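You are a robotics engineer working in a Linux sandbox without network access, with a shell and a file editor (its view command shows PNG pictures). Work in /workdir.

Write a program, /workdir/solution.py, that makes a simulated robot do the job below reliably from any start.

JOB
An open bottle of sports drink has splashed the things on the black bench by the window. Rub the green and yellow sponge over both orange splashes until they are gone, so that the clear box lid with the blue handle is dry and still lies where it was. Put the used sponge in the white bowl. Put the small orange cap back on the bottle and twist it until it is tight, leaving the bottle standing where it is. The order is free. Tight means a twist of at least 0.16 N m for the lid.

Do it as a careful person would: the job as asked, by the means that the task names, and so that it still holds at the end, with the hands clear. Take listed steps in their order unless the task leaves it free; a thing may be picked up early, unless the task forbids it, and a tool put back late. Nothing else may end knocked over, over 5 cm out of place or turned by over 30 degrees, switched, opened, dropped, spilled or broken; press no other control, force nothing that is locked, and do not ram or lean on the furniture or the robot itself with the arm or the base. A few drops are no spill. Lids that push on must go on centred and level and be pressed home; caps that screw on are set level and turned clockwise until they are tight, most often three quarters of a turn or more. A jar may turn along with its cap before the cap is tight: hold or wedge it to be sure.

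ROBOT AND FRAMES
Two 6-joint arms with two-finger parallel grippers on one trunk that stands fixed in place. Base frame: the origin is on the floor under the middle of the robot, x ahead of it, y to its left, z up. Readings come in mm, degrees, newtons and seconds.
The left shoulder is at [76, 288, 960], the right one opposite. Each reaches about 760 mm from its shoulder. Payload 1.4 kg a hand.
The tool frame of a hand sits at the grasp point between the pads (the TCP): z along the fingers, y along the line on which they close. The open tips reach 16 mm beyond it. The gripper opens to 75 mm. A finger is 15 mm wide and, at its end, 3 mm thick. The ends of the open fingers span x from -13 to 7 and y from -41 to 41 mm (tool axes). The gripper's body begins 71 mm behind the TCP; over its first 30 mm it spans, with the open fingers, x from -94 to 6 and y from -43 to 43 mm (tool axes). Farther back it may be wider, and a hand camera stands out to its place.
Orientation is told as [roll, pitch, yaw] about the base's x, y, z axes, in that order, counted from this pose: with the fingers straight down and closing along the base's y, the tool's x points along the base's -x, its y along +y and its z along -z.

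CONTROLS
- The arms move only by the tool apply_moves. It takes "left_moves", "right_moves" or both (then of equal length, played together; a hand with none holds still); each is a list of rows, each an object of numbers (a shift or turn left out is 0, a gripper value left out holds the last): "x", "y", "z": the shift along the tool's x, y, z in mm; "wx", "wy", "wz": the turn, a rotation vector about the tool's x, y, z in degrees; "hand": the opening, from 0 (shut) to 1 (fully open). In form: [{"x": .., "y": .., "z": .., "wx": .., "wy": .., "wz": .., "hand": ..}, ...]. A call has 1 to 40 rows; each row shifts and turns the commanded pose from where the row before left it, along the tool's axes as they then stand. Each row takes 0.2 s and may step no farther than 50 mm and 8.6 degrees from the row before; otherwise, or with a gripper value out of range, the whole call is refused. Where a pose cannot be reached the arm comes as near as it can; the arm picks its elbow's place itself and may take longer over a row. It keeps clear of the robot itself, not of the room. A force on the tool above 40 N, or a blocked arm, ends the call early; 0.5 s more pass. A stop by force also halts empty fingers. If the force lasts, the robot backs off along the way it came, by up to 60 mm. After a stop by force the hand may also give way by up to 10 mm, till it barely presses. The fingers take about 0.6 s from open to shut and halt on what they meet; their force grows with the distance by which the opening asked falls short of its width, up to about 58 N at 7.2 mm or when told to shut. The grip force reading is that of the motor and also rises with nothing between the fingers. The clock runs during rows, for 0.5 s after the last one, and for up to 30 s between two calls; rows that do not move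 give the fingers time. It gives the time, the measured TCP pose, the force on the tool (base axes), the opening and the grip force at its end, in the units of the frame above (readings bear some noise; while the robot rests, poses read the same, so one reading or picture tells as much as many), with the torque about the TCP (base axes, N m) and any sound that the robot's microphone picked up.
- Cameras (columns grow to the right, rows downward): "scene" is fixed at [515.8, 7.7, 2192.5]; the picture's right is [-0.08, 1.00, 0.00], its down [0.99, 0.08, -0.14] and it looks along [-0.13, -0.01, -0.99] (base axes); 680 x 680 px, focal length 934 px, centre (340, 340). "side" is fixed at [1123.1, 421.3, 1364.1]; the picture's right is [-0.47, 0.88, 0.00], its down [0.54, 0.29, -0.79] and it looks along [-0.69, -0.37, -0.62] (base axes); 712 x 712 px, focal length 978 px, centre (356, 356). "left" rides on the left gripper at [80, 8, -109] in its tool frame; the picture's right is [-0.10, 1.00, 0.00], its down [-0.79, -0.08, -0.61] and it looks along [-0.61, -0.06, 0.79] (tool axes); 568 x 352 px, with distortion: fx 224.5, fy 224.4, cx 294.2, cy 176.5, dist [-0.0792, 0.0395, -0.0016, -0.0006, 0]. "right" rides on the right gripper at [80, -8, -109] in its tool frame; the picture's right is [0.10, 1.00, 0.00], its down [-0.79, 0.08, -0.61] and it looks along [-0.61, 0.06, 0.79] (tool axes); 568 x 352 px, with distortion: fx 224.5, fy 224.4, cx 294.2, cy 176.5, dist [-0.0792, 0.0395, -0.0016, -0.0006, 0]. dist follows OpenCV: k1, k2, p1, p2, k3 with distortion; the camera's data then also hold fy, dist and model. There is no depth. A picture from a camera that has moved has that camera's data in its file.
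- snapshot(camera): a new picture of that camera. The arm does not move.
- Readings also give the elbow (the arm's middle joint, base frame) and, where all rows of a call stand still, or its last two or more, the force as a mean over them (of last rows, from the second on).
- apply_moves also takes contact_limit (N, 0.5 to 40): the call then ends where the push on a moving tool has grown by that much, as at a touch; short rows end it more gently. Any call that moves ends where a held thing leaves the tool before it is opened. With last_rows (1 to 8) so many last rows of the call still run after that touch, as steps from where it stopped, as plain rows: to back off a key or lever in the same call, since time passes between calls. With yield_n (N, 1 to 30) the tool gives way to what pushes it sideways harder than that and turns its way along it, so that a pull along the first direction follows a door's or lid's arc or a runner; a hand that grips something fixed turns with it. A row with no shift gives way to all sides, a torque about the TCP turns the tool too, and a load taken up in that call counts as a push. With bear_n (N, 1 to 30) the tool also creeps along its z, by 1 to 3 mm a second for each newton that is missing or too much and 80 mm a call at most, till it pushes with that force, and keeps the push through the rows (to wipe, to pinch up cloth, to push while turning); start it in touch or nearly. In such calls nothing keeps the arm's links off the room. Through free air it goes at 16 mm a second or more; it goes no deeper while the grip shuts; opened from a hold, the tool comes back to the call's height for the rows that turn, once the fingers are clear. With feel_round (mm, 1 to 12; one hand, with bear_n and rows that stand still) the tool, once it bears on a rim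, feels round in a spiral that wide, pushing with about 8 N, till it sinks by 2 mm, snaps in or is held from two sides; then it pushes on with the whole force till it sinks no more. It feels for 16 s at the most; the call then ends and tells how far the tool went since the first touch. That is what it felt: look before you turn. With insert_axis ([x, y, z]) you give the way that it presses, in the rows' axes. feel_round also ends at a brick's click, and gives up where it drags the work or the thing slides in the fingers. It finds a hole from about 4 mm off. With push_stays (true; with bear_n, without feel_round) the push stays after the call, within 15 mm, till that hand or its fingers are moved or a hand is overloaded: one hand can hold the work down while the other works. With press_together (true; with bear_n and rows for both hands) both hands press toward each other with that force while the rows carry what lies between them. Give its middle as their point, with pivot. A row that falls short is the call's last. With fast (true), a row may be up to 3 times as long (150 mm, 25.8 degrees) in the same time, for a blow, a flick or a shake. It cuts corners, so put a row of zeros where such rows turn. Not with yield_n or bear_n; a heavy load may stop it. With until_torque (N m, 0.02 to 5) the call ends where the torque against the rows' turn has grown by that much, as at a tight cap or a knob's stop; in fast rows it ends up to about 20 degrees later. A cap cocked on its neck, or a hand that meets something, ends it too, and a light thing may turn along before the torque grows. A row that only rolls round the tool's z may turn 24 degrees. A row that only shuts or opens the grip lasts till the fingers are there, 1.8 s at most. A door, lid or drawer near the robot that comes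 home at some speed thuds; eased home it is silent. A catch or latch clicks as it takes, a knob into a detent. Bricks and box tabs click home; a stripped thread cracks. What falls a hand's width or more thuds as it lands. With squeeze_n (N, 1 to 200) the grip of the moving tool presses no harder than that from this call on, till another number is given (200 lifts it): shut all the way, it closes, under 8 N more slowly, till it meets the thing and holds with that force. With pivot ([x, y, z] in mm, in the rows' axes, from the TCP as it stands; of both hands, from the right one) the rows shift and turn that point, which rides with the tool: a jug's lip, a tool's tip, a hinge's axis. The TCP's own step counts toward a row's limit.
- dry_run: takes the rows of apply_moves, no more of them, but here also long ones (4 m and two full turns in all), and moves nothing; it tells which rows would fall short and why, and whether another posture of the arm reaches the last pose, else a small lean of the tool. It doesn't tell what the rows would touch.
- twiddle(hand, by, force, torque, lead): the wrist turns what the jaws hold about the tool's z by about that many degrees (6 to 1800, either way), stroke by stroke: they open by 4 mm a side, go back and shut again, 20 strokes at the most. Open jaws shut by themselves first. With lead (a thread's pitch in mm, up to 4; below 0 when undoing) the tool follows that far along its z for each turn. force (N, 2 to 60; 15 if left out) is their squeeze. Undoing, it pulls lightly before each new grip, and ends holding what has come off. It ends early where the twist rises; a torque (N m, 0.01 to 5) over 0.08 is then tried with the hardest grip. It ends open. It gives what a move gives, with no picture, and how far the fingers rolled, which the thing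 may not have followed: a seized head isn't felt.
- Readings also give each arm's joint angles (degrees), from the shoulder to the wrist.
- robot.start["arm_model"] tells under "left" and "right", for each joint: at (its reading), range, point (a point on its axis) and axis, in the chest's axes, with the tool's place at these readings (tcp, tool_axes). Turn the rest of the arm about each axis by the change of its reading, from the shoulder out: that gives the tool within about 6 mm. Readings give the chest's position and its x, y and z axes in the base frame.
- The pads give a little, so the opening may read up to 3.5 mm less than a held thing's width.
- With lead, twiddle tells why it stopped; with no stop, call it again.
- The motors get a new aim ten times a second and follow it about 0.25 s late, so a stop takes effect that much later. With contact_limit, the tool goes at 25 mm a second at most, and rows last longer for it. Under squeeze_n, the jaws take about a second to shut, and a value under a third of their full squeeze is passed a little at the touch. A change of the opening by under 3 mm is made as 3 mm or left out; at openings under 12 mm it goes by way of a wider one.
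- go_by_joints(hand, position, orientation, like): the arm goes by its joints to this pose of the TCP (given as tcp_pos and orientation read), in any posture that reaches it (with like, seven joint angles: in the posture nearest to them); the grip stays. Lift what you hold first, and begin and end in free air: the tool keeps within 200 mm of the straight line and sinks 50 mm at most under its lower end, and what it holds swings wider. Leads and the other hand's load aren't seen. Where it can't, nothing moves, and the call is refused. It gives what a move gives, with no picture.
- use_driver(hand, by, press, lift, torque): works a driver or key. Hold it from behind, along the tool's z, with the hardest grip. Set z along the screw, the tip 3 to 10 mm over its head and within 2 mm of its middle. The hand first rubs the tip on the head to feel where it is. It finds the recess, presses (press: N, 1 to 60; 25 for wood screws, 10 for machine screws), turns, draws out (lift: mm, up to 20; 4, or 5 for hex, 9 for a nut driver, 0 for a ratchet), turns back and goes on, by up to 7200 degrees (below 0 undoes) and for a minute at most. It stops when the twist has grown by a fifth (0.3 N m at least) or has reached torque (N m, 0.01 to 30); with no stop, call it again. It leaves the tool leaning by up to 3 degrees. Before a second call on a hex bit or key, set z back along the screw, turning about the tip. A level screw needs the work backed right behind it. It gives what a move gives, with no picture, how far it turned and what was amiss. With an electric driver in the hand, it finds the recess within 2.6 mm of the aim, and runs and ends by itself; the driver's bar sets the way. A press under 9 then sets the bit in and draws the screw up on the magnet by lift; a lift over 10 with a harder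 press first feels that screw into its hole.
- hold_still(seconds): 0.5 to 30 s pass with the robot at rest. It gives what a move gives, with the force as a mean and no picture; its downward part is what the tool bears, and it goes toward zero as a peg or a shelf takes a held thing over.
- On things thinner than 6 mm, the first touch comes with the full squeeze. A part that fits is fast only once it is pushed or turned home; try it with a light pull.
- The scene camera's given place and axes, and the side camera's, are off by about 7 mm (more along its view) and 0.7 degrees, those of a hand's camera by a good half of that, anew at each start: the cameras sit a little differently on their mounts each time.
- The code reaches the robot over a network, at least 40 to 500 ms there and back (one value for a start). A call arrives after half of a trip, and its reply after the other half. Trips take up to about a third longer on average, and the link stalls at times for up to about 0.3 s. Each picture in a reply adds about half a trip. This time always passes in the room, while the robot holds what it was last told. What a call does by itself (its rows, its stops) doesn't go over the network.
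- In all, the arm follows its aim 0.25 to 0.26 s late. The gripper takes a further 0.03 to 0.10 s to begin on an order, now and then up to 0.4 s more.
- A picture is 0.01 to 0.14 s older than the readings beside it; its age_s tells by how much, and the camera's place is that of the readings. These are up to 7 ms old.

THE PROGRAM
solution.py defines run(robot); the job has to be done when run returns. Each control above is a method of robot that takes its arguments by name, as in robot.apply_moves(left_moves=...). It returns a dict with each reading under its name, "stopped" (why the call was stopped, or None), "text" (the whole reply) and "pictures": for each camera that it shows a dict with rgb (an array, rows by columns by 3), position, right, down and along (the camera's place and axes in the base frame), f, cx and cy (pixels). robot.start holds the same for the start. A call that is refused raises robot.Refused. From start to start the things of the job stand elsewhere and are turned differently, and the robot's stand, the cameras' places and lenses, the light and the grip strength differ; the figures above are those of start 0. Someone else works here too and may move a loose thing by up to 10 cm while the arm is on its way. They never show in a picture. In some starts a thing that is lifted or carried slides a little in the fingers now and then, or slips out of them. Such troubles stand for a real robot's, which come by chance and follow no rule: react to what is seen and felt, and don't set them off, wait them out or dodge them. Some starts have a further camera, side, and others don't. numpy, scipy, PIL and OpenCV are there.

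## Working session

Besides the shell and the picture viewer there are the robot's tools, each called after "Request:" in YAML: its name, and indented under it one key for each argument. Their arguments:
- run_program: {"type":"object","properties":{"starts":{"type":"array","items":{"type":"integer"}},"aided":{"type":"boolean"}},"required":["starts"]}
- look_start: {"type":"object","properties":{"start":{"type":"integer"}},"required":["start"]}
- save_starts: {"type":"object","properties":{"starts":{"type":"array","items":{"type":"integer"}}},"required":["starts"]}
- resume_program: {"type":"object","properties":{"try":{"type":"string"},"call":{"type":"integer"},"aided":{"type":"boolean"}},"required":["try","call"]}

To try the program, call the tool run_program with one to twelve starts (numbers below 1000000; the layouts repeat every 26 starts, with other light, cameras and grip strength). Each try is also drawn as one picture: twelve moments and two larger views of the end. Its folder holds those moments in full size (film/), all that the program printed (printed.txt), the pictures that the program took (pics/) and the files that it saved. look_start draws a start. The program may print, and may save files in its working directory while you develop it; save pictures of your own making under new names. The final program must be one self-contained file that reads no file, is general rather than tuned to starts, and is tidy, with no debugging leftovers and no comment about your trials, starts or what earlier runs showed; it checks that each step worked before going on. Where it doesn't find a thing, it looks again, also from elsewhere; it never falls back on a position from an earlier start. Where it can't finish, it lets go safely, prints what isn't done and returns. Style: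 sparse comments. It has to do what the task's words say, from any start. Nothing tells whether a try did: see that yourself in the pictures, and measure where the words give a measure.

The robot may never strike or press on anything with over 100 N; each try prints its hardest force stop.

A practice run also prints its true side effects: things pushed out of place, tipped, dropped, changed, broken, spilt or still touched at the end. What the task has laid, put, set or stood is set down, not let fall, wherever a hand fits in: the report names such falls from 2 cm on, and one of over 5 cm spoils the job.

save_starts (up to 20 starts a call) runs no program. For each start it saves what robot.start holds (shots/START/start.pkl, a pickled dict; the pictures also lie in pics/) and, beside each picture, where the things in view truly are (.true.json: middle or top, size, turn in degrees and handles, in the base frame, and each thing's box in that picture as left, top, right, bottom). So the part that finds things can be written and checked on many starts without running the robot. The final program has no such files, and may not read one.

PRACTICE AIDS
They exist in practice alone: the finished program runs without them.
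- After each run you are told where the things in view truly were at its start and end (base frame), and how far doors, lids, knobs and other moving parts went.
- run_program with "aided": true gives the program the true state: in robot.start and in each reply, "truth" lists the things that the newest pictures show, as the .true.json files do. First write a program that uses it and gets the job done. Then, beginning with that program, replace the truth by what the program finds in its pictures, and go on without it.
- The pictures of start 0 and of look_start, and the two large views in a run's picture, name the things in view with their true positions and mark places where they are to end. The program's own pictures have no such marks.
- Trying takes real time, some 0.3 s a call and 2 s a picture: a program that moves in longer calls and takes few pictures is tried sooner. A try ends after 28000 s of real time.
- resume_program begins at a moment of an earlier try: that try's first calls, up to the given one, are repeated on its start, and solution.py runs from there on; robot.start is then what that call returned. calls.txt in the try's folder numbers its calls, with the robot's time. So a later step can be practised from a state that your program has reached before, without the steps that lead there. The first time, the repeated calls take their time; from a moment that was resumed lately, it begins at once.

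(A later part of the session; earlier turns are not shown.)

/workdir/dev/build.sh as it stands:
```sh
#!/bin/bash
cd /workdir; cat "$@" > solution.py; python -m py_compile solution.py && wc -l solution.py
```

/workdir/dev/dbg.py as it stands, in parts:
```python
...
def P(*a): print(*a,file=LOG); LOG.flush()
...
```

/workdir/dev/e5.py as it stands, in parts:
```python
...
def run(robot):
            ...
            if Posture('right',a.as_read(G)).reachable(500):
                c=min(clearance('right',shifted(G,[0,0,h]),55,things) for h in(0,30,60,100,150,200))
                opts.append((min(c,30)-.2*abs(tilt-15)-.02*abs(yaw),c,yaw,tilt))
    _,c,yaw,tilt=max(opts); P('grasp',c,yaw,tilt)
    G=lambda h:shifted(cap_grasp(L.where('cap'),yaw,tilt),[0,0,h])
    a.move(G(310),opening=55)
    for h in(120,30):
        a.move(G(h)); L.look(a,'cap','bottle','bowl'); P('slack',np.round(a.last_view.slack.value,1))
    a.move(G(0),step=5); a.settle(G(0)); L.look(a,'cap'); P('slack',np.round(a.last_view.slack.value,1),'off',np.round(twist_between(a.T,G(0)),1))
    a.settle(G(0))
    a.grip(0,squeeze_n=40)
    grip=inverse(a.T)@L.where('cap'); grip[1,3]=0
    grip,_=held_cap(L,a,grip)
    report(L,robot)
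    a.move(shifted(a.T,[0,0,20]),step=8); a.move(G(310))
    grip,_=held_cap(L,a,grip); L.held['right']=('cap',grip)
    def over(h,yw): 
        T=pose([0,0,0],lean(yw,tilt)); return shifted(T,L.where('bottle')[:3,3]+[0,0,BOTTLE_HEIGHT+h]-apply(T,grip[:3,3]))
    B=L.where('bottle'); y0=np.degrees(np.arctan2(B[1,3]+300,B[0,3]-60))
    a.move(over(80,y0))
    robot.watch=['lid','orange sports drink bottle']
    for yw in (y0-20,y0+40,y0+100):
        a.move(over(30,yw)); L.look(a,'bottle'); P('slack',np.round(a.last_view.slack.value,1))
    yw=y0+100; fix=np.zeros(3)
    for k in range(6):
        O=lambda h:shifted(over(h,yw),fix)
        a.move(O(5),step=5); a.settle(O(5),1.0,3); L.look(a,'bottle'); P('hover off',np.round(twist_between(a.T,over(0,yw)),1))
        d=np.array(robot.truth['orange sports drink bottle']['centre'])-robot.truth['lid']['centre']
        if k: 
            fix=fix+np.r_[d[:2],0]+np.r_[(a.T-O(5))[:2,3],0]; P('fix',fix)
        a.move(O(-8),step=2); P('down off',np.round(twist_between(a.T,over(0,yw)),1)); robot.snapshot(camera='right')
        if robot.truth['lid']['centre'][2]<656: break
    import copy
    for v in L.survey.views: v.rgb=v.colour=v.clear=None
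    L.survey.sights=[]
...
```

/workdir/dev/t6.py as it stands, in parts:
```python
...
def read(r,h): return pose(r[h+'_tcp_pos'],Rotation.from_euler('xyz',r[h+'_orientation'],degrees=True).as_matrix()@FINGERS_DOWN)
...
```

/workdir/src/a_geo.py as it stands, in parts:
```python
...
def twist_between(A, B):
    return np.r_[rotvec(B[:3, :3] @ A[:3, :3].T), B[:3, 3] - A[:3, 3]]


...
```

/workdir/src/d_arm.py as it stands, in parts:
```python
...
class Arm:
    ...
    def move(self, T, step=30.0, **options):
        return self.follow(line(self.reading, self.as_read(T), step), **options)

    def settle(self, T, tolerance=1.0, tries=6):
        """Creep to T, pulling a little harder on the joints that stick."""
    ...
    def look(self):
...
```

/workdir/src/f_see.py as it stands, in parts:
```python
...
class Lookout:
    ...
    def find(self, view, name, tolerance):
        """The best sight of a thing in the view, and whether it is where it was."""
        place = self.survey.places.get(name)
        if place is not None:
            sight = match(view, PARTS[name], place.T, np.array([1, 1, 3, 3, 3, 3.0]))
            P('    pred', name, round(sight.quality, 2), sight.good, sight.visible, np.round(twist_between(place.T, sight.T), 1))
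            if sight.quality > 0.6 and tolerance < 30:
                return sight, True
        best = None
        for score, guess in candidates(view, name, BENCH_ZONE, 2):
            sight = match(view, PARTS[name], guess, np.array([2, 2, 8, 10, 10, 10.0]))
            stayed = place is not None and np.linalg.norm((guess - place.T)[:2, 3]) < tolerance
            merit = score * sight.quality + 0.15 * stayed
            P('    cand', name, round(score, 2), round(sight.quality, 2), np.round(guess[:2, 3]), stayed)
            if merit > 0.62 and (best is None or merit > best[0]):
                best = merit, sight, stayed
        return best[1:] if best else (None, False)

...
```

```bash
cd /workdir; sed -n '/^#50/,$p' runs/008_start24/log.txt | grep -v "snap" | sed 's/op [0-9.]* [0-9.]* //' | cut -c1-330
```

```text
    pred bottle 1.0 24 24 [ 0.1  0.1 -0.1  0.3 -0.3  3.5]
hover off [ 0.1 -0.3 -0.  -1.3  1.1 -3. ]
TRIAL 0 0
#51  r 6  t79 [381.5 -315.6 674.1] [3.1 -8.8 95.5] F [3.1 -1.2 -1.8] M [0.08 0.05 0.02]  (382,-308,663,-129,5) (384,-312,546,50,0) 
hover [ 7.7  0.9  0.1  1.8 -4.7 -5.7]
#52  r 7  t81 [383.2 -315.2 670.4] [2.9 -8.7 95.5] F [-1 -0.5 2.9] M [0.02 -0.06 0.03]  (384,-307,659,-129,5) (384,-312,547,50,0) 
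down [ 7.8  1.1  0.1  0.1 -5.1 -2.1]
#53  r 7  t83 [384 -318.7 669.9] [3.1 -8.7 95.4] F [-2.5 1.8 6.5] M [-0.03 -0.07 -0.05]  (385,-309,659,-129,5) (384,-313,547,50,0) 
hook [ 7.9  0.9  0.2 -0.7 -1.6 -1.6]
#54  r 9  t86 [387.6 -320.8 671] [2.9 -16 95.2] F [-3.8 1.2 10.8] M [-0.11 -0.11 -0.05]  (388,-311,660,-129,2) (386,-313,547,50,1) 
level [ 0.8  0.3  0.  -4.1  0.9 -1.8]
#56  r 10  t88 [386.5 -319.8 682.7] [3.1 -16.7 95.1] F [1.9 -0.7 -4.3] M [-0.05 -0.03 0.01]  (387,-311,671,-129,3) (384,-312,546,50,0) 
TRIAL 1.5 0
#57  r 7  t90 [383.1 -315.2 673.3] [3.3 -9 95.5] F [0.7 -0.6 1.4] M [0.04 0 0.06]  (384,-308,662,-129,5) (384,-312,546,50,0) 
#58  r 2  t91 [382.8 -315.4 673.4] [3.4 -8.9 95.6] F [-0.3 -1.3 -1.7] M [0.04 -0.01 0.04]  (384,-308,662,-129,5) (384,-312,546,50,0) 
#59  r 2  t92 [382.9 -315.4 673.7] [3.3 -8.9 95.6] F [2.1 -1 -2] M [0.05 -0.01 0.08]  (384,-308,662,-129,5) (384,-312,546,50,0) 
hover [ 7.7  0.7 -0.1  0.4 -4.9 -5.2]
#60  r 6  t94 [383.8 -315.8 670.8] [3.4 -8.7 95.5] F [-2.2 -1.1 2.3] M [0.08 0.09 0.02]  (385,-308,659,-129,5) (384,-312,546,50,0) 
down [ 7.9  0.6  0.  -0.6 -4.5 -2.4]
#61  r 7  t96 [384.4 -318.9 670.1] [3.7 -8.6 95.3] F [-2.5 1.7 7] M [-0.02 -0.01 -0.05]  (385,-310,659,-129,6) (384,-313,547,50,0) 
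hook [ 8.   0.3  0.1 -1.2 -1.4 -1.6]
#62  r 9  t98 [388.9 -322.2 671.1] [3.2 -16.2 95] F [-3.1 0.6 10.7] M [-0.17 -0.11 -0.03]  (390,-312,660,-129,2) (387,-313,547,50,2) 
level [ 0.6 -0.   0.1 -5.4  2.4 -1.8]
#64  r 10  t101 [386.7 -320.6 681.8] [3.9 -16.9 94.8] F [2.3 0 -2.3] M [-0.03 -0.01 -0.04]  (387,-310,670,-129,3) (384,-312,546,50,0) 
TRIAL -1.5 0
#65  r 7  t103 [379.4 -315.1 673.1] [3.3 -9 95.6] F [-0.8 -1.2 1.5] M [0.06 0 0.03]  (381,-307,662,-129,5) (384,-312,546,50,0) 
#66  r 2  t104 [379.2 -315.4 673.3] [3.4 -9 95.5] F [1.8 -0.8 -3.7] M [0.07 -0.03 0.01]  (380,-308,662,-129,5) (384,-312,546,50,0) 
#67  r 2  t105 [379.2 -315.4 673.3] [3.4 -9 95.6] F [1.8 -1.1 -2.8] M [0.02 0.01 0.04]  (380,-308,662,-129,5) (384,-312,546,50,0) 
hover [ 7.6  0.6 -0.1  4.1 -4.9 -4.9]
#68  r 6  t107 [382 -315.4 671.5] [3.4 -8.8 95.6] F [-2.2 -1.2 7.3] M [0.1 -0.07 0.09]  (383,-308,660,-129,5) (386,-312,547,50,1) 
down [ 7.8  0.6 -0.1  1.2 -4.9 -3.1]
#69  r 7  t109 [383.6 -319.5 670.9] [3.2 -8.8 95.6] F [-3.2 1.7 7.5] M [0.08 -0.1 -0.02]  (385,-310,660,-129,5) (386,-313,547,50,1) 
hook [ 7.8  0.8 -0.1 -0.3 -0.7 -2.5]
#70  r 9  t111 [385.4 -320.9 671] [3.2 -16.4 95.2] F [-4.6 0.9 11.2] M [-0.08 -0.2 0.08]  (386,-311,660,-129,2) (387,-314,547,50,2) 
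level [ 0.4 -0.  -0.1 -1.9  1.1 -1.7]
#72  r 10  t114 [384.2 -320 681.9] [3.7 -17 94.9] F [2 0.4 -1.9] M [0 -0.02 -0.04]  (385,-310,670,-129,3) (384,-312,546,50,0) 
TRIAL 0 1.5
#73  r 7  t116 [379.7 -314.8 673.2] [3.5 -9.1 95.6] F [-0.4 -0.7 0.8] M [0.05 0.03 0.01]  (381,-307,662,-129,5) (384,-312,546,50,0) 
#74  r 5  t117 [383.7 -314.2 674.1] [2.8 -9 95.8] F [0.5 -0.9 -2.2] M [0.02 0.03 0.01]  (385,-307,663,-129,5) (384,-312,546,50,0) 
hover [ 7.5  1.2 -0.2 -0.4 -6.1 -5.7]
#75  r 7  t119 [383.1 -314.2 670.4] [3.3 -8.9 95.5] F [-1.2 -0.8 4.3] M [0 -0.03 0.02]  (384,-307,659,-129,5) (384,-312,546,50,0) 
down [ 7.7  0.7  0.   0.1 -6.1 -2. ]
#76  r 7  t121 [384.3 -317.5 669.8] [3.1 -8.6 95.7] F [-3.2 1.8 6] M [-0.03 -0.09 -0.01]  (385,-308,659,-129,6) (385,-313,547,50,0) 
hook [ 8.   0.9 -0.1 -1.  -2.8 -1.5]
#77  r 9  t124 [387.6 -320.6 670.9] [2.8 -16.4 95.4] F [-3.3 1 10.2] M [-0.15 -0.11 -0.04]  (388,-310,660,-129,2) (386,-313,547,50,1) 
level [ 0.4  0.3 -0.2 -4.1  0.7 -1.7]
#79  r 10  t126 [384.8 -319.8 681.8] [3.5 -16.7 95.2] F [1.5 0.8 -2.1] M [-0.02 -0.02 -0.01]  (385,-310,670,-129,2) (384,-312,546,50,0) 
TRIAL 0 -1.5
#80  r 6  t128 [381.1 -317.5 673.5] [3.3 -9.2 95.4] F [0.2 -0.7 1.9] M [0.06 0.05 0.01]  (382,-310,662,-129,5) (384,-312,546,50,0) 
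#81  r 2  t129 [381.4 -317.2 673.6] [3.3 -9.1 95.5] F [0.7 -0.8 -1.8] M [0.04 -0.03 0.04]  (382,-309,662,-129,5) (384,-312,546,50,0) 
#82  r 2  t130 [382.8 -316.8 674.2] [2.9 -9 95.6] F [2.8 -1.3 -2.7] M [0.06 0.02 0.01]  (384,-309,663,-129,5) (384,-312,546,50,0) 
hover [ 7.5  1.1 -0.   0.5 -3.5 -5.8]
#83  r 7  t132 [383.5 -317.4 669.8] [3.2 -8.9 95.4] F [-1.3 0.1 3.8] M [0.09 0.06 0.02]  (384,-310,658,-130,6) (384,-312,546,50,0) 
down [ 7.7  0.8  0.1 -0.2 -2.9 -1.4]
#84  r 7  t134 [383.8 -321.1 669.6] [3.1 -8.9 95.8] F [-2.3 1.1 5.8] M [-0.02 -0.01 -0.05]  (385,-312,658,-129,6) (384,-313,547,50,0) 
hook [ 7.7  0.9 -0.2 -0.5  0.9 -1.3]
#85  r 9  t136 [384.8 -325.1 664.6] [3.4 -15.7 95.1] F [1.2 0.5 4.5] M [-0.25 -0.04 0.01]  (385,-316,653,-129,1) (383,-315,547,50,1) 
level [ 1.2 -0.2  0.  -1.4  5.3  4.5]
#87  r 10  t139 [381.9 -323.6 675] [4.2 -16.4 95] F [2.2 0.6 -2.9] M [-0.09 -0.01 -0.01]  (383,-314,664,-129,2) (372,-311,546,50,0) 
TRIAL 2 2
#88  r 7  t141 [383.5 -313.2 674.4] [3.4 -9.1 95.4] F [0.1 -1.3 -2.5] M [0.06 -0.01 0.02]  (384,-306,663,-130,6) (372,-311,546,50,0) 
hover [ 7.5  0.6  0.1 -0.2 -7.1 -5.9]
#89  r 7  t143 [381.9 -313.7 671.2] [3.7 -9 95.3] F [-3.7 -1.1 5.6] M [0.07 0.06 0.01]  (383,-306,660,-130,6) (372,-311,546,50,0) 
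down [ 7.6  0.3  0.1  1.3 -6.6 -2.7]
#90  r 7  t145 [382.5 -315.7 671.1] [4.1 -9.3 95.5] F [-2.9 2.2 7.5] M [0.01 -0.01 -0.04]  (383,-306,660,-129,6) (372,-311,546,50,0) 
hook [ 7.4 -0.1 -0.2  0.7 -4.6 -2.4]
#91  r 9  t147 [386.3 -318.6 670.5] [4 -16.7 94.6] F [-2.7 0.5 11] M [-0.16 -0.01 -0.02]  (387,-309,660,-130,2) (373,-312,547,50,1) 
level [ 0.2 -0.8  0.3 -2.9 -1.3 -1. ]
#93  r 10  t150 [384.1 -318.8 682.3] [4.7 -17.2 94.7] F [0.3 0.8 -1.7] M [-0.04 -0.02 -0.04]  (385,-309,671,-129,3) (372,-311,546,50,0) 
TRIAL -2 -2
#94  r 6  t152 [379.9 -318.5 674.4] [3.4 -9.1 95.7] F [0.1 -1.4 2.2] M [0.04 0.03 0.05]  (381,-311,663,-129,6) (372,-311,546,50,0) 
#95  r 2  t153 [380.6 -317.5 674.6] [3.2 -9.1 95.7] F [2 -0.8 -1.8] M [0.05 0.01 0.07]  (381,-310,663,-129,6) (372,-311,546,50,0) 
hover [ 7.5  0.8 -0.2  2.7 -2.7 -6.2]
#96  r 7  t155 [377.3 -317.7 671.6] [3.8 -9.1 95.6] F [-3 -0.3 5.8] M [0.15 0.05 0.05]  (378,-310,660,-129,6) (372,-311,546,50,0) 
down [ 7.6  0.2 -0.2  6.  -2.5 -3.1]
#97  r 7  t157 [378.2 -319.8 671.8] [4.3 -9.1 95.4] F [-2.8 2.3 7.9] M [0.05 0.03 -0.05]  (379,-310,660,-129,6) (372,-311,546,50,0) 
hook [ 7.6 -0.3 -0.1  5.  -0.4 -3.2]
#98  r 9  t159 [379.2 -321.4 670.4] [4.5 -17.1 94.6] F [-3.3 2.4 10.6] M [-0.1 0.01 -0.02]  (379,-311,659,-129,3) (372,-311,546,50,0) 
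level [-0.1 -1.3  0.1  4.2  1.6 -0.8]
#100  r 10  t162 [378 -321.6 681.8] [5 -17.4 94.9] F [1.9 -0.9 -2.7] M [-0.05 -0.03 -0.03]  (379,-312,670,-129,3) (372,-311,546,50,0) 
TRIAL 3 0
#101  r 8  t164 [383.1 -316.5 673] [3.8 -9.2 95.4] F [-1.9 -0.4 2.1] M [0.03 0 0.03]  (384,-309,662,-130,5) (372,-311,546,50,0) 
#102  r 5  t166 [383.8 -315.4 673.7] [3.4 -9.2 95.5] F [1.8 -2 -2.2] M [0.06 0.02 0.02]  (384,-308,662,-130,5) (372,-311,546,50,0) 
#103  r 2  t166 [383.7 -315.3 673.7] [3.4 -9.2 95.5] F [-0.1 -0.2 -2.3] M [0.07 0.01 0.04]  (384,-308,662,-130,5) (372,-311,546,50,0) 
hover [ 7.4  0.6 -0.  -0.4 -5.  -5.2]
#104  r 7  t168 [385.3 -315.2 671.8] [3.8 -9 95.2] F [-4 -0.9 4.8] M [0.08 -0.04 0.02]  (386,-308,660,-130,5) (372,-311,547,50,0) 
down [ 7.6  0.2  0.2 -2.1 -5.1 -3.2]
#105  r 7  t170 [385.7 -317.6 671.2] [3.6 -9.2 95.9] F [-1.4 2.6 7.3] M [0.12 0.08 -0.06]  (387,-308,660,-129,5) (372,-311,546,50,0) 
hook [ 7.4  0.4 -0.5 -2.5 -2.7 -2.6]
#106  r 9  t173 [386.8 -319.5 670.4] [4.1 -16.8 94.6] F [-2.5 0.6 10] M [-0.12 0 -0.04]  (387,-309,659,-129,2) (372,-311,547,50,0) 
level [ 0.1 -0.9  0.3 -3.4 -0.3 -0.8]
#108  r 10  t176 [385 -320 681.3] [4.8 -17 94.9] F [1.3 0.3 -1.5] M [-0.04 -0.01 -0.01]  (385,-310,670,-129,3) (372,-311,546,50,0) 
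FEEL 1.5 0
#109  r 7  t178 [383.1 -320.4 670.9] [4 -17.1 94.9] F [1.1 0.6 0.9] M [-0.05 0.05 0.02]  (384,-310,660,-129,3) (372,-311,546,50,0) 
#110  r 2  t178 [383.6 -319.6 670.9] [3.9 -17 95.1] F [2.6 -0.8 -1.3] M [0 0.04 -0.03]  (384,-310,660,-129,3) (372,-311,546,50,0) 
#111  r 3 {'bear_n': 6, 'feel_round': 4, 'insert_axis': [0.26, -0.01, 0.96]} t197 [384.3 -319.7 670.2] [0.3 -17.1 95] F [1.1 -0.5 8] M [0.06 0.03 0.16]  (386,-311,660,-130,2) (372,-311,546,50,0) ['the right tool went since the first touch: [-0.4, -0.6, 0.1]']
felt [-0.6  2.7  0.9 -0.6 -0.1 -1.6]
#113 go_by_joints r 0 {'hand': 'right', 'position': [384.3, -319.7, 684.2], 'orientation': [0.3, -17.1, 95.0]} t198 [381.8 -318.9 680.2] [1 -17.4 94.8] F [1.9 -0.7 -3.5] M [0.03 -0.06 0.04]  (383,-310,669,-130,2) (372,-311,546,50,0) 
FEEL 0 -2
#114  r 7  t199 [381.6 -321.8 670.3] [3.2 -17 94.9] F [-3.7 1.1 3] M [0.05 0.01 -0.07]  (383,-313,660,-130,1) (372,-311,546,50,0) 
#115  r 2  t200 [381.7 -321.5 670.4] [3.1 -17 94.9] F [-1.2 -0.7 1.1] M [0.04 -0.01 -0.04]  (383,-313,660,-130,1) (372,-311,546,50,0) 
#116  r 2  t201 [382.1 -321.8 670.5] [3.3 -16.8 94.9] F [-2.9 -0.4 1.4] M [0.03 -0.04 -0.03]  (383,-313,660,-130,1) (372,-311,546,50,0) 
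#117  r 3 {'bear_n': 6, 'feel_round': 4, 'insert_axis': [0.26, -0.0, 0.97]} t219 [382.2 -322.6 669.6] [0.8 -16.7 96.2] F [-1.8 -1 11.1] M [0.1 -0.08 0.06]  (384,-314,660,-129,2) (372,-311,546,50,0) ['the right tool went since the first touch: [-0.4, -0.5, 0.2]']
felt [-0.1  2.2 -0.4  1.4  2.8 -1. ]
#119 go_by_joints r 0 {'hand': 'right', 'position': [382.2, -322.6, 683.6], 'orientation': [0.8, -16.7, 96.2]} t220 [378.9 -322.4 679.5] [1.5 -17 95.9] F [4.1 -0.3 -3.6] M [-0.03 -0.02 0.01]  (380,-313,669,-129,1) (372,-311,546,50,0) 
FEEL -2 2
#120  r 7  t222 [380.3 -318.9 670.5] [3.6 -17 94.9] F [-2.6 0.4 2.3] M [-0.01 -0.02 -0.02]  (382,-311,660,-129,1) (372,-311,546,50,0) 
#121  r 2  t223 [379.8 -319.4 670.7] [3.5 -16.8 94.9] F [2 -1 -2.1] M [-0.03 -0.02 0]  (380,-311,659,-129,1) (372,-311,546,50,0) 
#122  r 2  t224 [379.2 -317.9 670.9] [3.6 -16.8 95] F [0.5 -0.9 -2.3] M [0.01 0.01 0.09]  (380,-310,660,-129,1) (372,-311,546,50,0) 
#123  r 3 {'bear_n': 6, 'feel_round': 4, 'insert_axis': [0.26, -0.01, 0.97]} t242 [383.1 -318.2 669.8] [-0.3 -17.2 96] F [-1.3 -0.9 9.9] M [0.04 -0.02 0]  (385,-309,660,-129,3) (372,-311,546,50,0) ['the right tool went since the first touch: [-0.6, -0.3, 0.3]']
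felt [-0.7  3.2  0.1  0.6 -1.6 -1.4]
#125 go_by_joints r 0 {'hand': 'right', 'position': [383.1, -318.2, 683.8], 'orientation': [-0.3, -17.2, 96.0]} t242 [378.6 -317.8 678.7] [0.7 -17.5 95.7] F [1.2 -0.7 -3.6] M [0.03 -0.01 0.01]  (379,-309,668,-129,2) (372,-311,546,50,0) 
```

```bash
cd /workdir; python - <<'EOF'
s=open('src/f_see.py').read()
s=s.replace("if merit > 0.62","if merit > 0.55")
open('src/f_see.py','w').write(s)
s=open('/workdir/dev/e5.py').read()
s=s[:s.index("    yw=y0+100; fix")]
s=s.replace("a.move(G(0),step=5); a.settle(G(0)); L.look(a,'cap'); P('slack',np.round(a.last_view.slack.value,1),'off',np.round(twist_between(a.T,G(0)),1))\n    a.settle(G(0))","a.move(G(1),step=5); a.settle(G(1),1.5,2); L.look(a,'cap'); a.settle(G(1),1.5,2)")
s=s.replace("a.move(over(30,yw)); L.look","a.move(over(35,yw)); L.look")
s+='''    yw=y0+100
    a.move(over(20,yw),step=5); L.look(a,'bottle')
    a.move(over(9,yw),step=5); L.look(a,'bottle')
'''
open('/workdir/dev/e7.py','w').write(s)
EOF
dev/build.sh src/a_geo.py dev/dbg.py src/b_vis.py src/c_map.py src/d_arm.py src/e_room.py src/f_see.py dev/e7.py
```

```text
787 solution.py
```

Request:
run_program:
  starts: [0,1,3,7,12,13,16,19,4,9,18,20]
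  aided: true

```text
start 0: the program ran to its end; ended at 64 s after 38 calls; force stops 0; side effects: sports drink/cap is still touched; picture: runs/009_start0/film.png
truly, at the start (base frame, mm): sponge middle [398.0, 100.0, 456.0]; plastic bowl middle [446.0, -58.0, 463.0], turned 85.0 degrees; orange sports drink bottle middle [400.0, -244.0, 546.0], turned -19.0 degrees; lid middle [530.0, -200.0, 447.0], turned 90.0 degrees
truly, at the end (base frame, mm): sponge middle [398.0, 100.0, 456.0]; plastic bowl middle [446.0, -58.0, 463.0], turned 85.0 degrees; orange sports drink bottle middle [400.0, -244.0, 546.0], turned -19.0 degrees; lid middle [401.0, -245.0, 670.0], turned -132.0 degrees; bench box carry handle middle [483.0, 330.0, 458.0], turned to -0.0 degrees (shut 0.0, open 92.0); box lid middle [470.0, 330.0, 447.0], turned 90.0 degrees
truly, parts that move: bench box carry handle turns from 0 (shut) to 92 (open) degrees: -0 at the start, -0 to -0 on the way, -0 at the end; bench box right latch turns from 0 (shut) to 150 (open) degrees: 148 at the start, 148 to 148 on the way, 148 at the end

start 1: the program ran to its end; ended at 67 s after 41 calls; force stops 0; side effects: sports drink/cap is still touched; picture: runs/009_start1/film.png
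truly, at the start (base frame, mm): sponge middle [452.0, 90.0, 456.0]; plastic bowl middle [448.0, -61.0, 463.0], turned 94.0 degrees; orange sports drink bottle middle [367.0, -222.0, 546.0], turned -173.0 degrees; lid middle [530.0, -200.0, 447.0], turned 90.0 degrees; bench box carry handle middle [483.0, 330.0, 458.0], turned to -0.0 degrees (shut 0.0, open 92.0); box lid middle [470.0, 330.0, 447.0], turned 90.0 degrees
truly, at the end (base frame, mm): sponge middle [452.0, 90.0, 456.0]; plastic bowl middle [448.0, -61.0, 463.0], turned 94.0 degrees; orange sports drink bottle middle [367.0, -222.0, 546.0], turned -173.0 degrees; lid middle [362.0, -225.0, 669.0], turned -128.0 degrees; bench box carry handle middle [483.0, 330.0, 458.0], turned to -0.0 degrees (shut 0.0, open 92.0); box lid middle [470.0, 330.0, 447.0], turned 90.0 degrees; bench box right latch middle [297.0, 650.0, 559.0], turned to 148.0 degrees (shut 0.0, open 150.0)
truly, parts that move: bench box carry handle turns from 0 (shut) to 92 (open) degrees: -0 at the start, -0 to -0 on the way, -0 at the end; bench box right latch turns from 0 (shut) to 150 (open) degrees: 148 at the start, 148 to 148 on the way, 148 at the end

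start 3: the program crashed; ended at 27 s after 15 calls; force stops 0; side effects: none; picture: runs/009_start3/film.png
truly, at the start (base frame, mm): sponge middle [448.0, 71.0, 456.0]; plastic bowl middle [451.0, -83.0, 463.0], turned 1.0 degrees; orange sports drink bottle middle [503.0, -317.0, 546.0], turned -159.0 degrees; lid middle [580.0, -200.0, 447.0], turned 90.0 degrees
truly, at the end (base frame, mm): sponge middle [448.0, 71.0, 456.0]; plastic bowl middle [451.0, -83.0, 463.0], turned 1.0 degrees; orange sports drink bottle middle [503.0, -317.0, 546.0], turned -159.0 degrees; lid middle [580.0, -200.0, 447.0], turned 90.0 degrees; bench box carry handle middle [533.0, 330.0, 458.0], turned to -0.0 degrees (shut 0.0, open 92.0); box lid middle [520.0, 330.0, 447.0], turned 90.0 degrees
truly, parts that move: bench box carry handle turns from 0 (shut) to 92 (open) degrees: -0 at the start, -0 to -0 on the way, -0 at the end
Traceback (most recent call last):
  File "solution.py", line 758, in run
    things={n:L.where(n) for n in('bottle','bowl')}
              ~~~~~~~^^^
  File "solution.py", line 663, in where
    return self.survey.places[name].T
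           ~~~~~~~~~~~~~~~~~~^^^^^^
KeyError: 'bottle'

start 7: the program ran to its end; ended at 67 s after 39 calls; force stops 0; side effects: sports drink/cap is still touched; picture: runs/009_start7/film.png
truly, at the start (base frame, mm): sponge middle [384.0, 141.0, 456.0]; plastic bowl middle [420.0, -10.0, 463.0], turned 90.0 degrees; orange sports drink bottle middle [365.0, -169.0, 546.0], turned -76.0 degrees; lid middle [480.0, -150.0, 447.0], turned 90.0 degrees
truly, at the end (base frame, mm): sponge middle [384.0, 141.0, 456.0]; plastic bowl middle [420.0, -10.0, 463.0], turned 90.0 degrees; orange sports drink bottle middle [365.0, -169.0, 546.0], turned -76.0 degrees; lid middle [362.0, -170.0, 668.0], turned -78.0 degrees; bench box carry handle middle [433.0, 380.0, 458.0], turned to -0.0 degrees (shut 0.0, open 92.0); box lid middle [420.0, 380.0, 447.0], turned 90.0 degrees
truly, parts that move: bench box carry handle turns from 0 (shut) to 92 (open) degrees: -0 at the start, -0 to -0 on the way, -0 at the end

start 12: the program ran to its end; ended at 64 s after 41 calls; force stops 0; side effects: sports drink/cap is still touched; picture: runs/009_start12/film.png
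truly, at the start (base frame, mm): sponge middle [470.0, 50.0, 456.0]; plastic bowl middle [477.0, -106.0, 463.0], turned -84.0 degrees; orange sports drink bottle middle [379.0, -306.0, 546.0], turned -130.0 degrees; bench box carry handle middle [483.0, 280.0, 458.0], turned to -0.0 degrees (shut 0.0, open 92.0); box lid middle [470.0, 280.0, 447.0], turned 90.0 degrees; lid middle [530.0, -250.0, 447.0], turned 90.0 degrees
truly, at the end (base frame, mm): sponge middle [470.0, 50.0, 456.0]; plastic bowl middle [477.0, -106.0, 463.0], turned -84.0 degrees; orange sports drink bottle middle [379.0, -306.0, 546.0], turned -130.0 degrees; lid middle [379.0, -306.0, 670.0], turned -128.0 degrees; bench box carry handle middle [483.0, 280.0, 458.0], turned to -0.0 degrees (shut 0.0, open 92.0); box lid middle [470.0, 280.0, 447.0], turned 90.0 degrees
truly, parts that move: bench box carry handle turns from 0 (shut) to 92 (open) degrees: -0 at the start, -0 to -0 on the way, -0 at the end; bench box right latch turns from 0 (shut) to 150 (open) degrees: 148 at the start, 148 to 148 on the way, 148 at the end

start 13: the program ran to its end; ended at 75 s after 38 calls; force stops 0; side effects: sports drink/cap is still touched; picture: runs/009_start13/film.png
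truly, at the start (base frame, mm): sponge middle [490.0, 57.0, 456.0]; plastic bowl middle [411.0, -113.0, 463.0], turned -169.0 degrees; orange sports drink bottle middle [395.0, -341.0, 546.0], turned -84.0 degrees; lid middle [530.0, -250.0, 447.0], turned 90.0 degrees
truly, at the end (base frame, mm): sponge middle [490.0, 57.0, 456.0]; plastic bowl middle [411.0, -113.0, 463.0], turned -169.0 degrees; orange sports drink bottle middle [395.0, -341.0, 546.0], turned -84.0 degrees; lid middle [390.0, -342.0, 670.0], turned -169.0 degrees; bench box carry handle middle [483.0, 280.0, 458.0], turned to -0.0 degrees (shut 0.0, open 92.0); box lid middle [470.0, 280.0, 447.0], turned 90.0 degrees
truly, parts that move: bench box carry handle turns from 0 (shut) to 92 (open) degrees: -0 at the start, -0 to -0 on the way, -0 at the end; bench box right latch turns from 0 (shut) to 150 (open) degrees: 148 at the start, 148 to 148 on the way, 148 at the end

start 16: the program ran to its end; ended at 67 s after 39 calls; force stops 0; side effects: sports drink/cap is still touched; picture: runs/009_start16/film.png
truly, at the start (base frame, mm): sponge middle [395.0, 55.0, 456.0]; plastic bowl middle [435.0, -116.0, 463.0], turned 12.0 degrees; orange sports drink bottle middle [437.0, -364.0, 546.0], turned -129.0 degrees; lid middle [530.0, -250.0, 447.0], turned 90.0 degrees
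truly, at the end (base frame, mm): sponge middle [395.0, 55.0, 456.0]; plastic bowl middle [435.0, -116.0, 463.0], turned 12.0 degrees; orange sports drink bottle middle [437.0, -364.0, 546.0], turned -129.0 degrees; lid middle [435.0, -366.0, 673.0], turned 180.0 degrees; bench box carry handle middle [483.0, 280.0, 458.0], turned to -0.0 degrees (shut 0.0, open 92.0); box lid middle [470.0, 280.0, 447.0], turned 90.0 degrees
truly, parts that move: bench box carry handle turns from 0 (shut) to 92 (open) degrees: -0 at the start, -0 to -0 on the way, -0 at the end

start 19: the program ran to its end; ended at 63 s after 40 calls; force stops 0; side effects: sports drink/cap is still touched; picture: runs/009_start19/film.png
truly, at the start (base frame, mm): sponge middle [492.0, 99.0, 456.0]; plastic bowl middle [394.0, -59.0, 463.0], turned -91.0 degrees; orange sports drink bottle middle [373.0, -312.0, 546.0], turned 81.0 degrees; lid middle [530.0, -200.0, 447.0], turned 90.0 degrees
truly, at the end (base frame, mm): sponge middle [492.0, 99.0, 456.0]; plastic bowl middle [394.0, -59.0, 463.0], turned -91.0 degrees; orange sports drink bottle middle [373.0, -312.0, 546.0], turned 81.0 degrees; lid middle [369.0, -313.0, 670.0], turned -173.0 degrees; bench box carry handle middle [483.0, 330.0, 458.0], turned to -0.0 degrees (shut 0.0, open 92.0); box lid middle [470.0, 330.0, 447.0], turned 90.0 degrees
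truly, parts that move: bench box carry handle turns from 0 (shut) to 92 (open) degrees: -0 at the start, -0 to -0 on the way, -0 at the end; bench box right latch turns from 0 (shut) to 150 (open) degrees: 148 at the start, 148 to 148 on the way, 148 at the end

start 4: the program ran to its end; ended at 71 s after 39 calls; force stops 0; side effects: sports drink/cap is still touched; picture: runs/009_start4/film.png
truly, at the start (base frame, mm): sponge middle [538.0, 97.0, 456.0]; plastic bowl middle [498.0, -68.0, 463.0], turned 87.0 degrees; orange sports drink bottle middle [437.0, -240.0, 546.0], turned -115.0 degrees; lid middle [530.0, -200.0, 447.0], turned 90.0 degrees
truly, at the end (base frame, mm): sponge middle [538.0, 97.0, 456.0]; plastic bowl middle [498.0, -68.0, 463.0], turned 87.0 degrees; orange sports drink bottle middle [437.0, -240.0, 546.0], turned -115.0 degrees; lid middle [438.0, -239.0, 671.0], turned -112.0 degrees; bench box carry handle middle [483.0, 330.0, 458.0], turned to -0.0 degrees (shut 0.0, open 92.0); box lid middle [470.0, 330.0, 447.0], turned 90.0 degrees
truly, parts that move: bench box carry handle turns from 0 (shut) to 92 (open) degrees: -0 at the start, -0 to -0 on the way, -0 at the end; bench box right latch turns from 0 (shut) to 150 (open) degrees: 148 at the start, 148 to 148 on the way, 148 at the end

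start 9: the program ran to its end; ended at 62 s after 38 calls; force stops 0; side effects: sports drink/cap is still touched; picture: runs/009_start9/film.png
truly, at the start (base frame, mm): sponge middle [439.0, 28.0, 456.0]; plastic bowl middle [452.0, -124.0, 463.0], turned 172.0 degrees; orange sports drink bottle middle [406.0, -277.0, 546.0], turned -30.0 degrees; lid middle [480.0, -250.0, 447.0], turned 90.0 degrees
truly, at the end (base frame, mm): sponge middle [439.0, 28.0, 456.0]; plastic bowl middle [452.0, -124.0, 463.0], turned 172.0 degrees; orange sports drink bottle middle [406.0, -277.0, 546.0], turned -30.0 degrees; lid middle [404.0, -279.0, 673.0], turned -136.0 degrees; bench box carry handle middle [433.0, 280.0, 458.0], turned to -0.0 degrees (shut 0.0, open 92.0); box lid middle [420.0, 280.0, 447.0], turned 90.0 degrees; storage box middle [420.0, 600.0, 520.0], turned 180.0 degrees
truly, parts that move: bench box carry handle turns from 0 (shut) to 92 (open) degrees: -0 at the start, -0 to -0 on the way, -0 at the end; bench box right latch turns from 0 (shut) to 150 (open) degrees: 148 at the start, 148 to 148 on the way, 148 at the end

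start 18: the program ran to its end; ended at 61 s after 39 calls; force stops 0; side effects: sports drink/cap is still touched; picture: runs/009_start18/film.png
truly, at the start (base frame, mm): sponge middle [392.0, 75.0, 456.0]; plastic bowl middle [537.0, -63.0, 463.0], turned 87.0 degrees; orange sports drink bottle middle [450.0, -250.0, 546.0], turned 146.0 degrees
truly, at the end (base frame, mm): sponge middle [392.0, 75.0, 456.0]; plastic bowl middle [537.0, -63.0, 463.0], turned 87.0 degrees; orange sports drink bottle middle [450.0, -250.0, 546.0], turned 146.0 degrees; lid middle [450.0, -252.0, 672.0], turned -123.0 degrees; bench box carry handle middle [483.0, 330.0, 458.0], turned to -0.0 degrees (shut 0.0, open 92.0); box lid middle [470.0, 330.0, 447.0], turned 90.0 degrees
truly, parts that move: bench box carry handle turns from 0 (shut) to 92 (open) degrees: -0 at the start, -0 to -0 on the way, -0 at the end; bench box right latch turns from 0 (shut) to 150 (open) degrees: 148 at the start, 148 to 148 on the way, 148 at the end

start 20: the program ran to its end; ended at 72 s after 41 calls; force stops 0; side effects: sports drink/cap is still touched; picture: runs/009_start20/film.png
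truly, at the start (base frame, mm): sponge middle [488.0, 95.0, 456.0]; plastic bowl middle [519.0, -69.0, 463.0], turned -177.0 degrees; orange sports drink bottle middle [493.0, -288.0, 546.0], turned -12.0 degrees
truly, at the end (base frame, mm): sponge middle [488.0, 95.0, 456.0]; plastic bowl middle [519.0, -69.0, 463.0], turned -177.0 degrees; orange sports drink bottle middle [493.0, -288.0, 546.0], turned -12.0 degrees; lid middle [491.0, -290.0, 672.0], turned -178.0 degrees; bench box right latch middle [347.0, 650.0, 559.0], turned to 148.0 degrees (shut 0.0, open 150.0); bench box carry handle middle [533.0, 330.0, 458.0], turned to -0.0 degrees (shut 0.0, open 92.0); box lid middle [520.0, 330.0, 447.0], turned 90.0 degrees
truly, parts that move: bench box carry handle turns from 0 (shut) to 92 (open) degrees: -0 at the start, -0 to -0 on the way, -0 at the end; bench box right latch turns from 0 (shut) to 150 (open) degrees: 148 at the start, 148 to 148 on the way, 148 at the end
```

```bash
cd /workdir && ls -la . src dev runs 2>/dev/null | head -120 && wc -l src/*.py dev/*.py
```

```text
.:
total 72
drwxr-xr-x  9 agent agent  4096 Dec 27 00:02 .
drwxr-xr-x 22 root  root   4096 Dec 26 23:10 ..
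drwxr-xr-x  2 agent agent  4096 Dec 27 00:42 __pycache__
drwxr-xr-x  2 agent agent  4096 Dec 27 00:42 dev
drwxr-xr-x  2 agent agent  4096 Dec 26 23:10 pics
drwxr-xr-x 25 agent agent  4096 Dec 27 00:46 runs
drwxr-xr-x 42 agent agent  4096 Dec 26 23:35 shots
-rw-r--r--  1 agent agent 36144 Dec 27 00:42 solution.py
drwxr-xr-x  2 agent agent  4096 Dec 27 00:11 src
drwxr-xr-x  3 agent agent  4096 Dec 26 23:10 start0

dev:
total 3380
drwxr-xr-x 2 agent agent    4096 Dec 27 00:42 .
drwxr-xr-x 9 agent agent    4096 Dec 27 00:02 ..
-rw-r--r-- 1 agent agent    1935 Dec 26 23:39 base.py
-rwxr-xr-x 1 agent agent     103 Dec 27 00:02 build.sh
-rw-r--r-- 1 agent agent   54672 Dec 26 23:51 cal.pkl
-rw-r--r-- 1 agent agent    3928 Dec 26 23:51 cal.py
-rw-r--r-- 1 agent agent     809 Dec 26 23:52 cal2.py
-rw-r--r-- 1 agent agent    3007 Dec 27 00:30 dbg.py
-rw-r--r-- 1 agent agent    1161 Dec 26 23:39 e1.py
-rw-r--r-- 1 agent agent    1590 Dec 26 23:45 e2.py
-rw-r--r-- 1 agent agent     983 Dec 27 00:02 e3.py
-rw-r--r-- 1 agent agent    3313 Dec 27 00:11 e4.py
-rw-r--r-- 1 agent agent    4537 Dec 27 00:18 e5.py
-rw-r--r-- 1 agent agent    4506 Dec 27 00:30 e6.py
-rw-r--r-- 1 agent agent    2859 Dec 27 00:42 e7.py
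-rw-r--r-- 1 agent agent    1394 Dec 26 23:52 kin.py
-rw-r--r-- 1 agent agent 1328867 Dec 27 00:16 m0.png
-rw-r--r-- 1 agent agent 1922019 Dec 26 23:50 m1.png
-rw-r--r-- 1 agent agent     717 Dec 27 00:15 mm.py
-rw-r--r-- 1 agent agent     564 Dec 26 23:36 mont.py
-rw-r--r-- 1 agent agent     506 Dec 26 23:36 sum.py
-rw-r--r-- 1 agent agent    1538 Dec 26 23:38 t1.py
-rw-r--r-- 1 agent agent    1000 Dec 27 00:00 t10.py
-rw-r--r-- 1 agent agent     659 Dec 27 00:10 t11.py
-rw-r--r-- 1 agent agent     902 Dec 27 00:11 t12.py
-rw-r--r-- 1 agent agent    1142 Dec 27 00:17 t13.py
-rw-r--r-- 1 agent agent    1350 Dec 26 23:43 t2.py
-rw-r--r-- 1 agent agent     617 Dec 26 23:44 t3.py
-rw-r--r-- 1 agent agent     517 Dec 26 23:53 t4.py
-rw-r--r-- 1 agent agent     936 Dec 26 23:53 t5.py
-rw-r--r-- 1 agent agent    1537 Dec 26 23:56 t6.py
-rw-r--r-- 1 agent agent    2778 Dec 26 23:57 t7.py
-rw-r--r-- 1 agent agent     338 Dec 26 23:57 t8.py
-rw-r--r-- 1 agent agent     975 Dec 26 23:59 t9.py
-rw-r--r-- 1 agent agent    2185 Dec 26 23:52 tip.py
-rw-r--r-- 1 agent agent    1901 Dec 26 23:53 tip2.py
-rw-r--r-- 1 agent agent    3160 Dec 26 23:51 vis.py

runs:
total 100
drwxr-xr-x 25 agent agent 4096 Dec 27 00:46 .
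drwxr-xr-x  9 agent agent 4096 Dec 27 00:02 ..
drwxr-xr-x  4 agent agent 4096 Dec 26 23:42 003_start0
drwxr-xr-x  4 agent agent 4096 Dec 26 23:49 004_start16
drwxr-xr-x  4 agent agent 4096 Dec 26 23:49 004_start19
drwxr-xr-x  4 agent agent 4096 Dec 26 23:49 004_start24
drwxr-xr-x  4 agent agent 4096 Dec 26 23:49 004_start7
drwxr-xr-x  4 agent agent 4096 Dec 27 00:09 005_start24
drwxr-xr-x  4 agent agent 4096 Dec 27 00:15 006_start19
drwxr-xr-x  4 agent agent 4096 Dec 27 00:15 006_start24
drwxr-xr-x  4 agent agent 4096 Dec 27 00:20 007_start19
drwxr-xr-x  4 agent agent 4096 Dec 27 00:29 007_start24
drwxr-xr-x  4 agent agent 4096 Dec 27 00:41 008_start24
drwxr-xr-x  4 agent agent 4096 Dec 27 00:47 009_start0
drwxr-xr-x  4 agent agent 4096 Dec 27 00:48 009_start1
drwxr-xr-x  4 agent agent 4096 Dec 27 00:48 009_start12
drwxr-xr-x  4 agent agent 4096 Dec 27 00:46 009_start13
drwxr-xr-x  4 agent agent 4096 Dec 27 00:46 009_start16
drwxr-xr-x  4 agent agent 4096 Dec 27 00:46 009_start18
drwxr-xr-x  4 agent agent 4096 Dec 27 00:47 009_start19
drwxr-xr-x  4 agent agent 4096 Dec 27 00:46 009_start20
drwxr-xr-x  4 agent agent 4096 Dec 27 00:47 009_start3
drwxr-xr-x  4 agent agent 4096 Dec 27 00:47 009_start4
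drwxr-xr-x  4 agent agent 4096 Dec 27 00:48 009_start7
drwxr-xr-x  4 agent agent 4096 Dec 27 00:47 009_start9

src:
total 48
drwxr-xr-x 2 agent agent  4096 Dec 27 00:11 .
drwxr-xr-x 9 agent agent  4096 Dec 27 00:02 ..
-rw-r--r-- 1 agent agent  3491 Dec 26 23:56 a_geo.py
-rw-r--r-- 1 agent agent 11107 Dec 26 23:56 b_vis.py
-rw-r--r-- 1 agent agent  4621 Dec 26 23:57 c_map.py
-rw-r--r-- 1 agent agent  4841 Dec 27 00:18 d_arm.py
-rw-r--r-- 1 agent agent  2691 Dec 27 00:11 e_room.py
-rw-r--r-- 1 agent agent  3527 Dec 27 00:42 f_see.py
  103 src/a_geo.py
  221 src/b_vis.py
  104 src/c_map.py
  107 src/d_arm.py
   62 src/e_room.py
   84 src/f_see.py
   35 dev/base.py
   71 dev/cal.py
   16 dev/cal2.py
   52 dev/dbg.py
   24 dev/e1.py
   26 dev/e2.py
   14 dev/e3.py
   58 dev/e4.py
   85 dev/e5.py
   77 dev/e6.py
   54 dev/e7.py
   30 dev/kin.py
   11 dev/mm.py
   13 dev/mont.py
    9 dev/sum.py
   24 dev/t1.py
   19 dev/t10.py
   14 dev/t11.py
   18 dev/t12.py
   19 dev/t13.py
   27 dev/t2.py
   13 dev/t3.py
   12 dev/t4.py
   17 dev/t5.py
   32 dev/t6.py
   45 dev/t7.py
    5 dev/t8.py
   10 dev/t9.py
   38 dev/tip.py
   31 dev/tip2.py
   53 dev/vis.py
 1633 total
```

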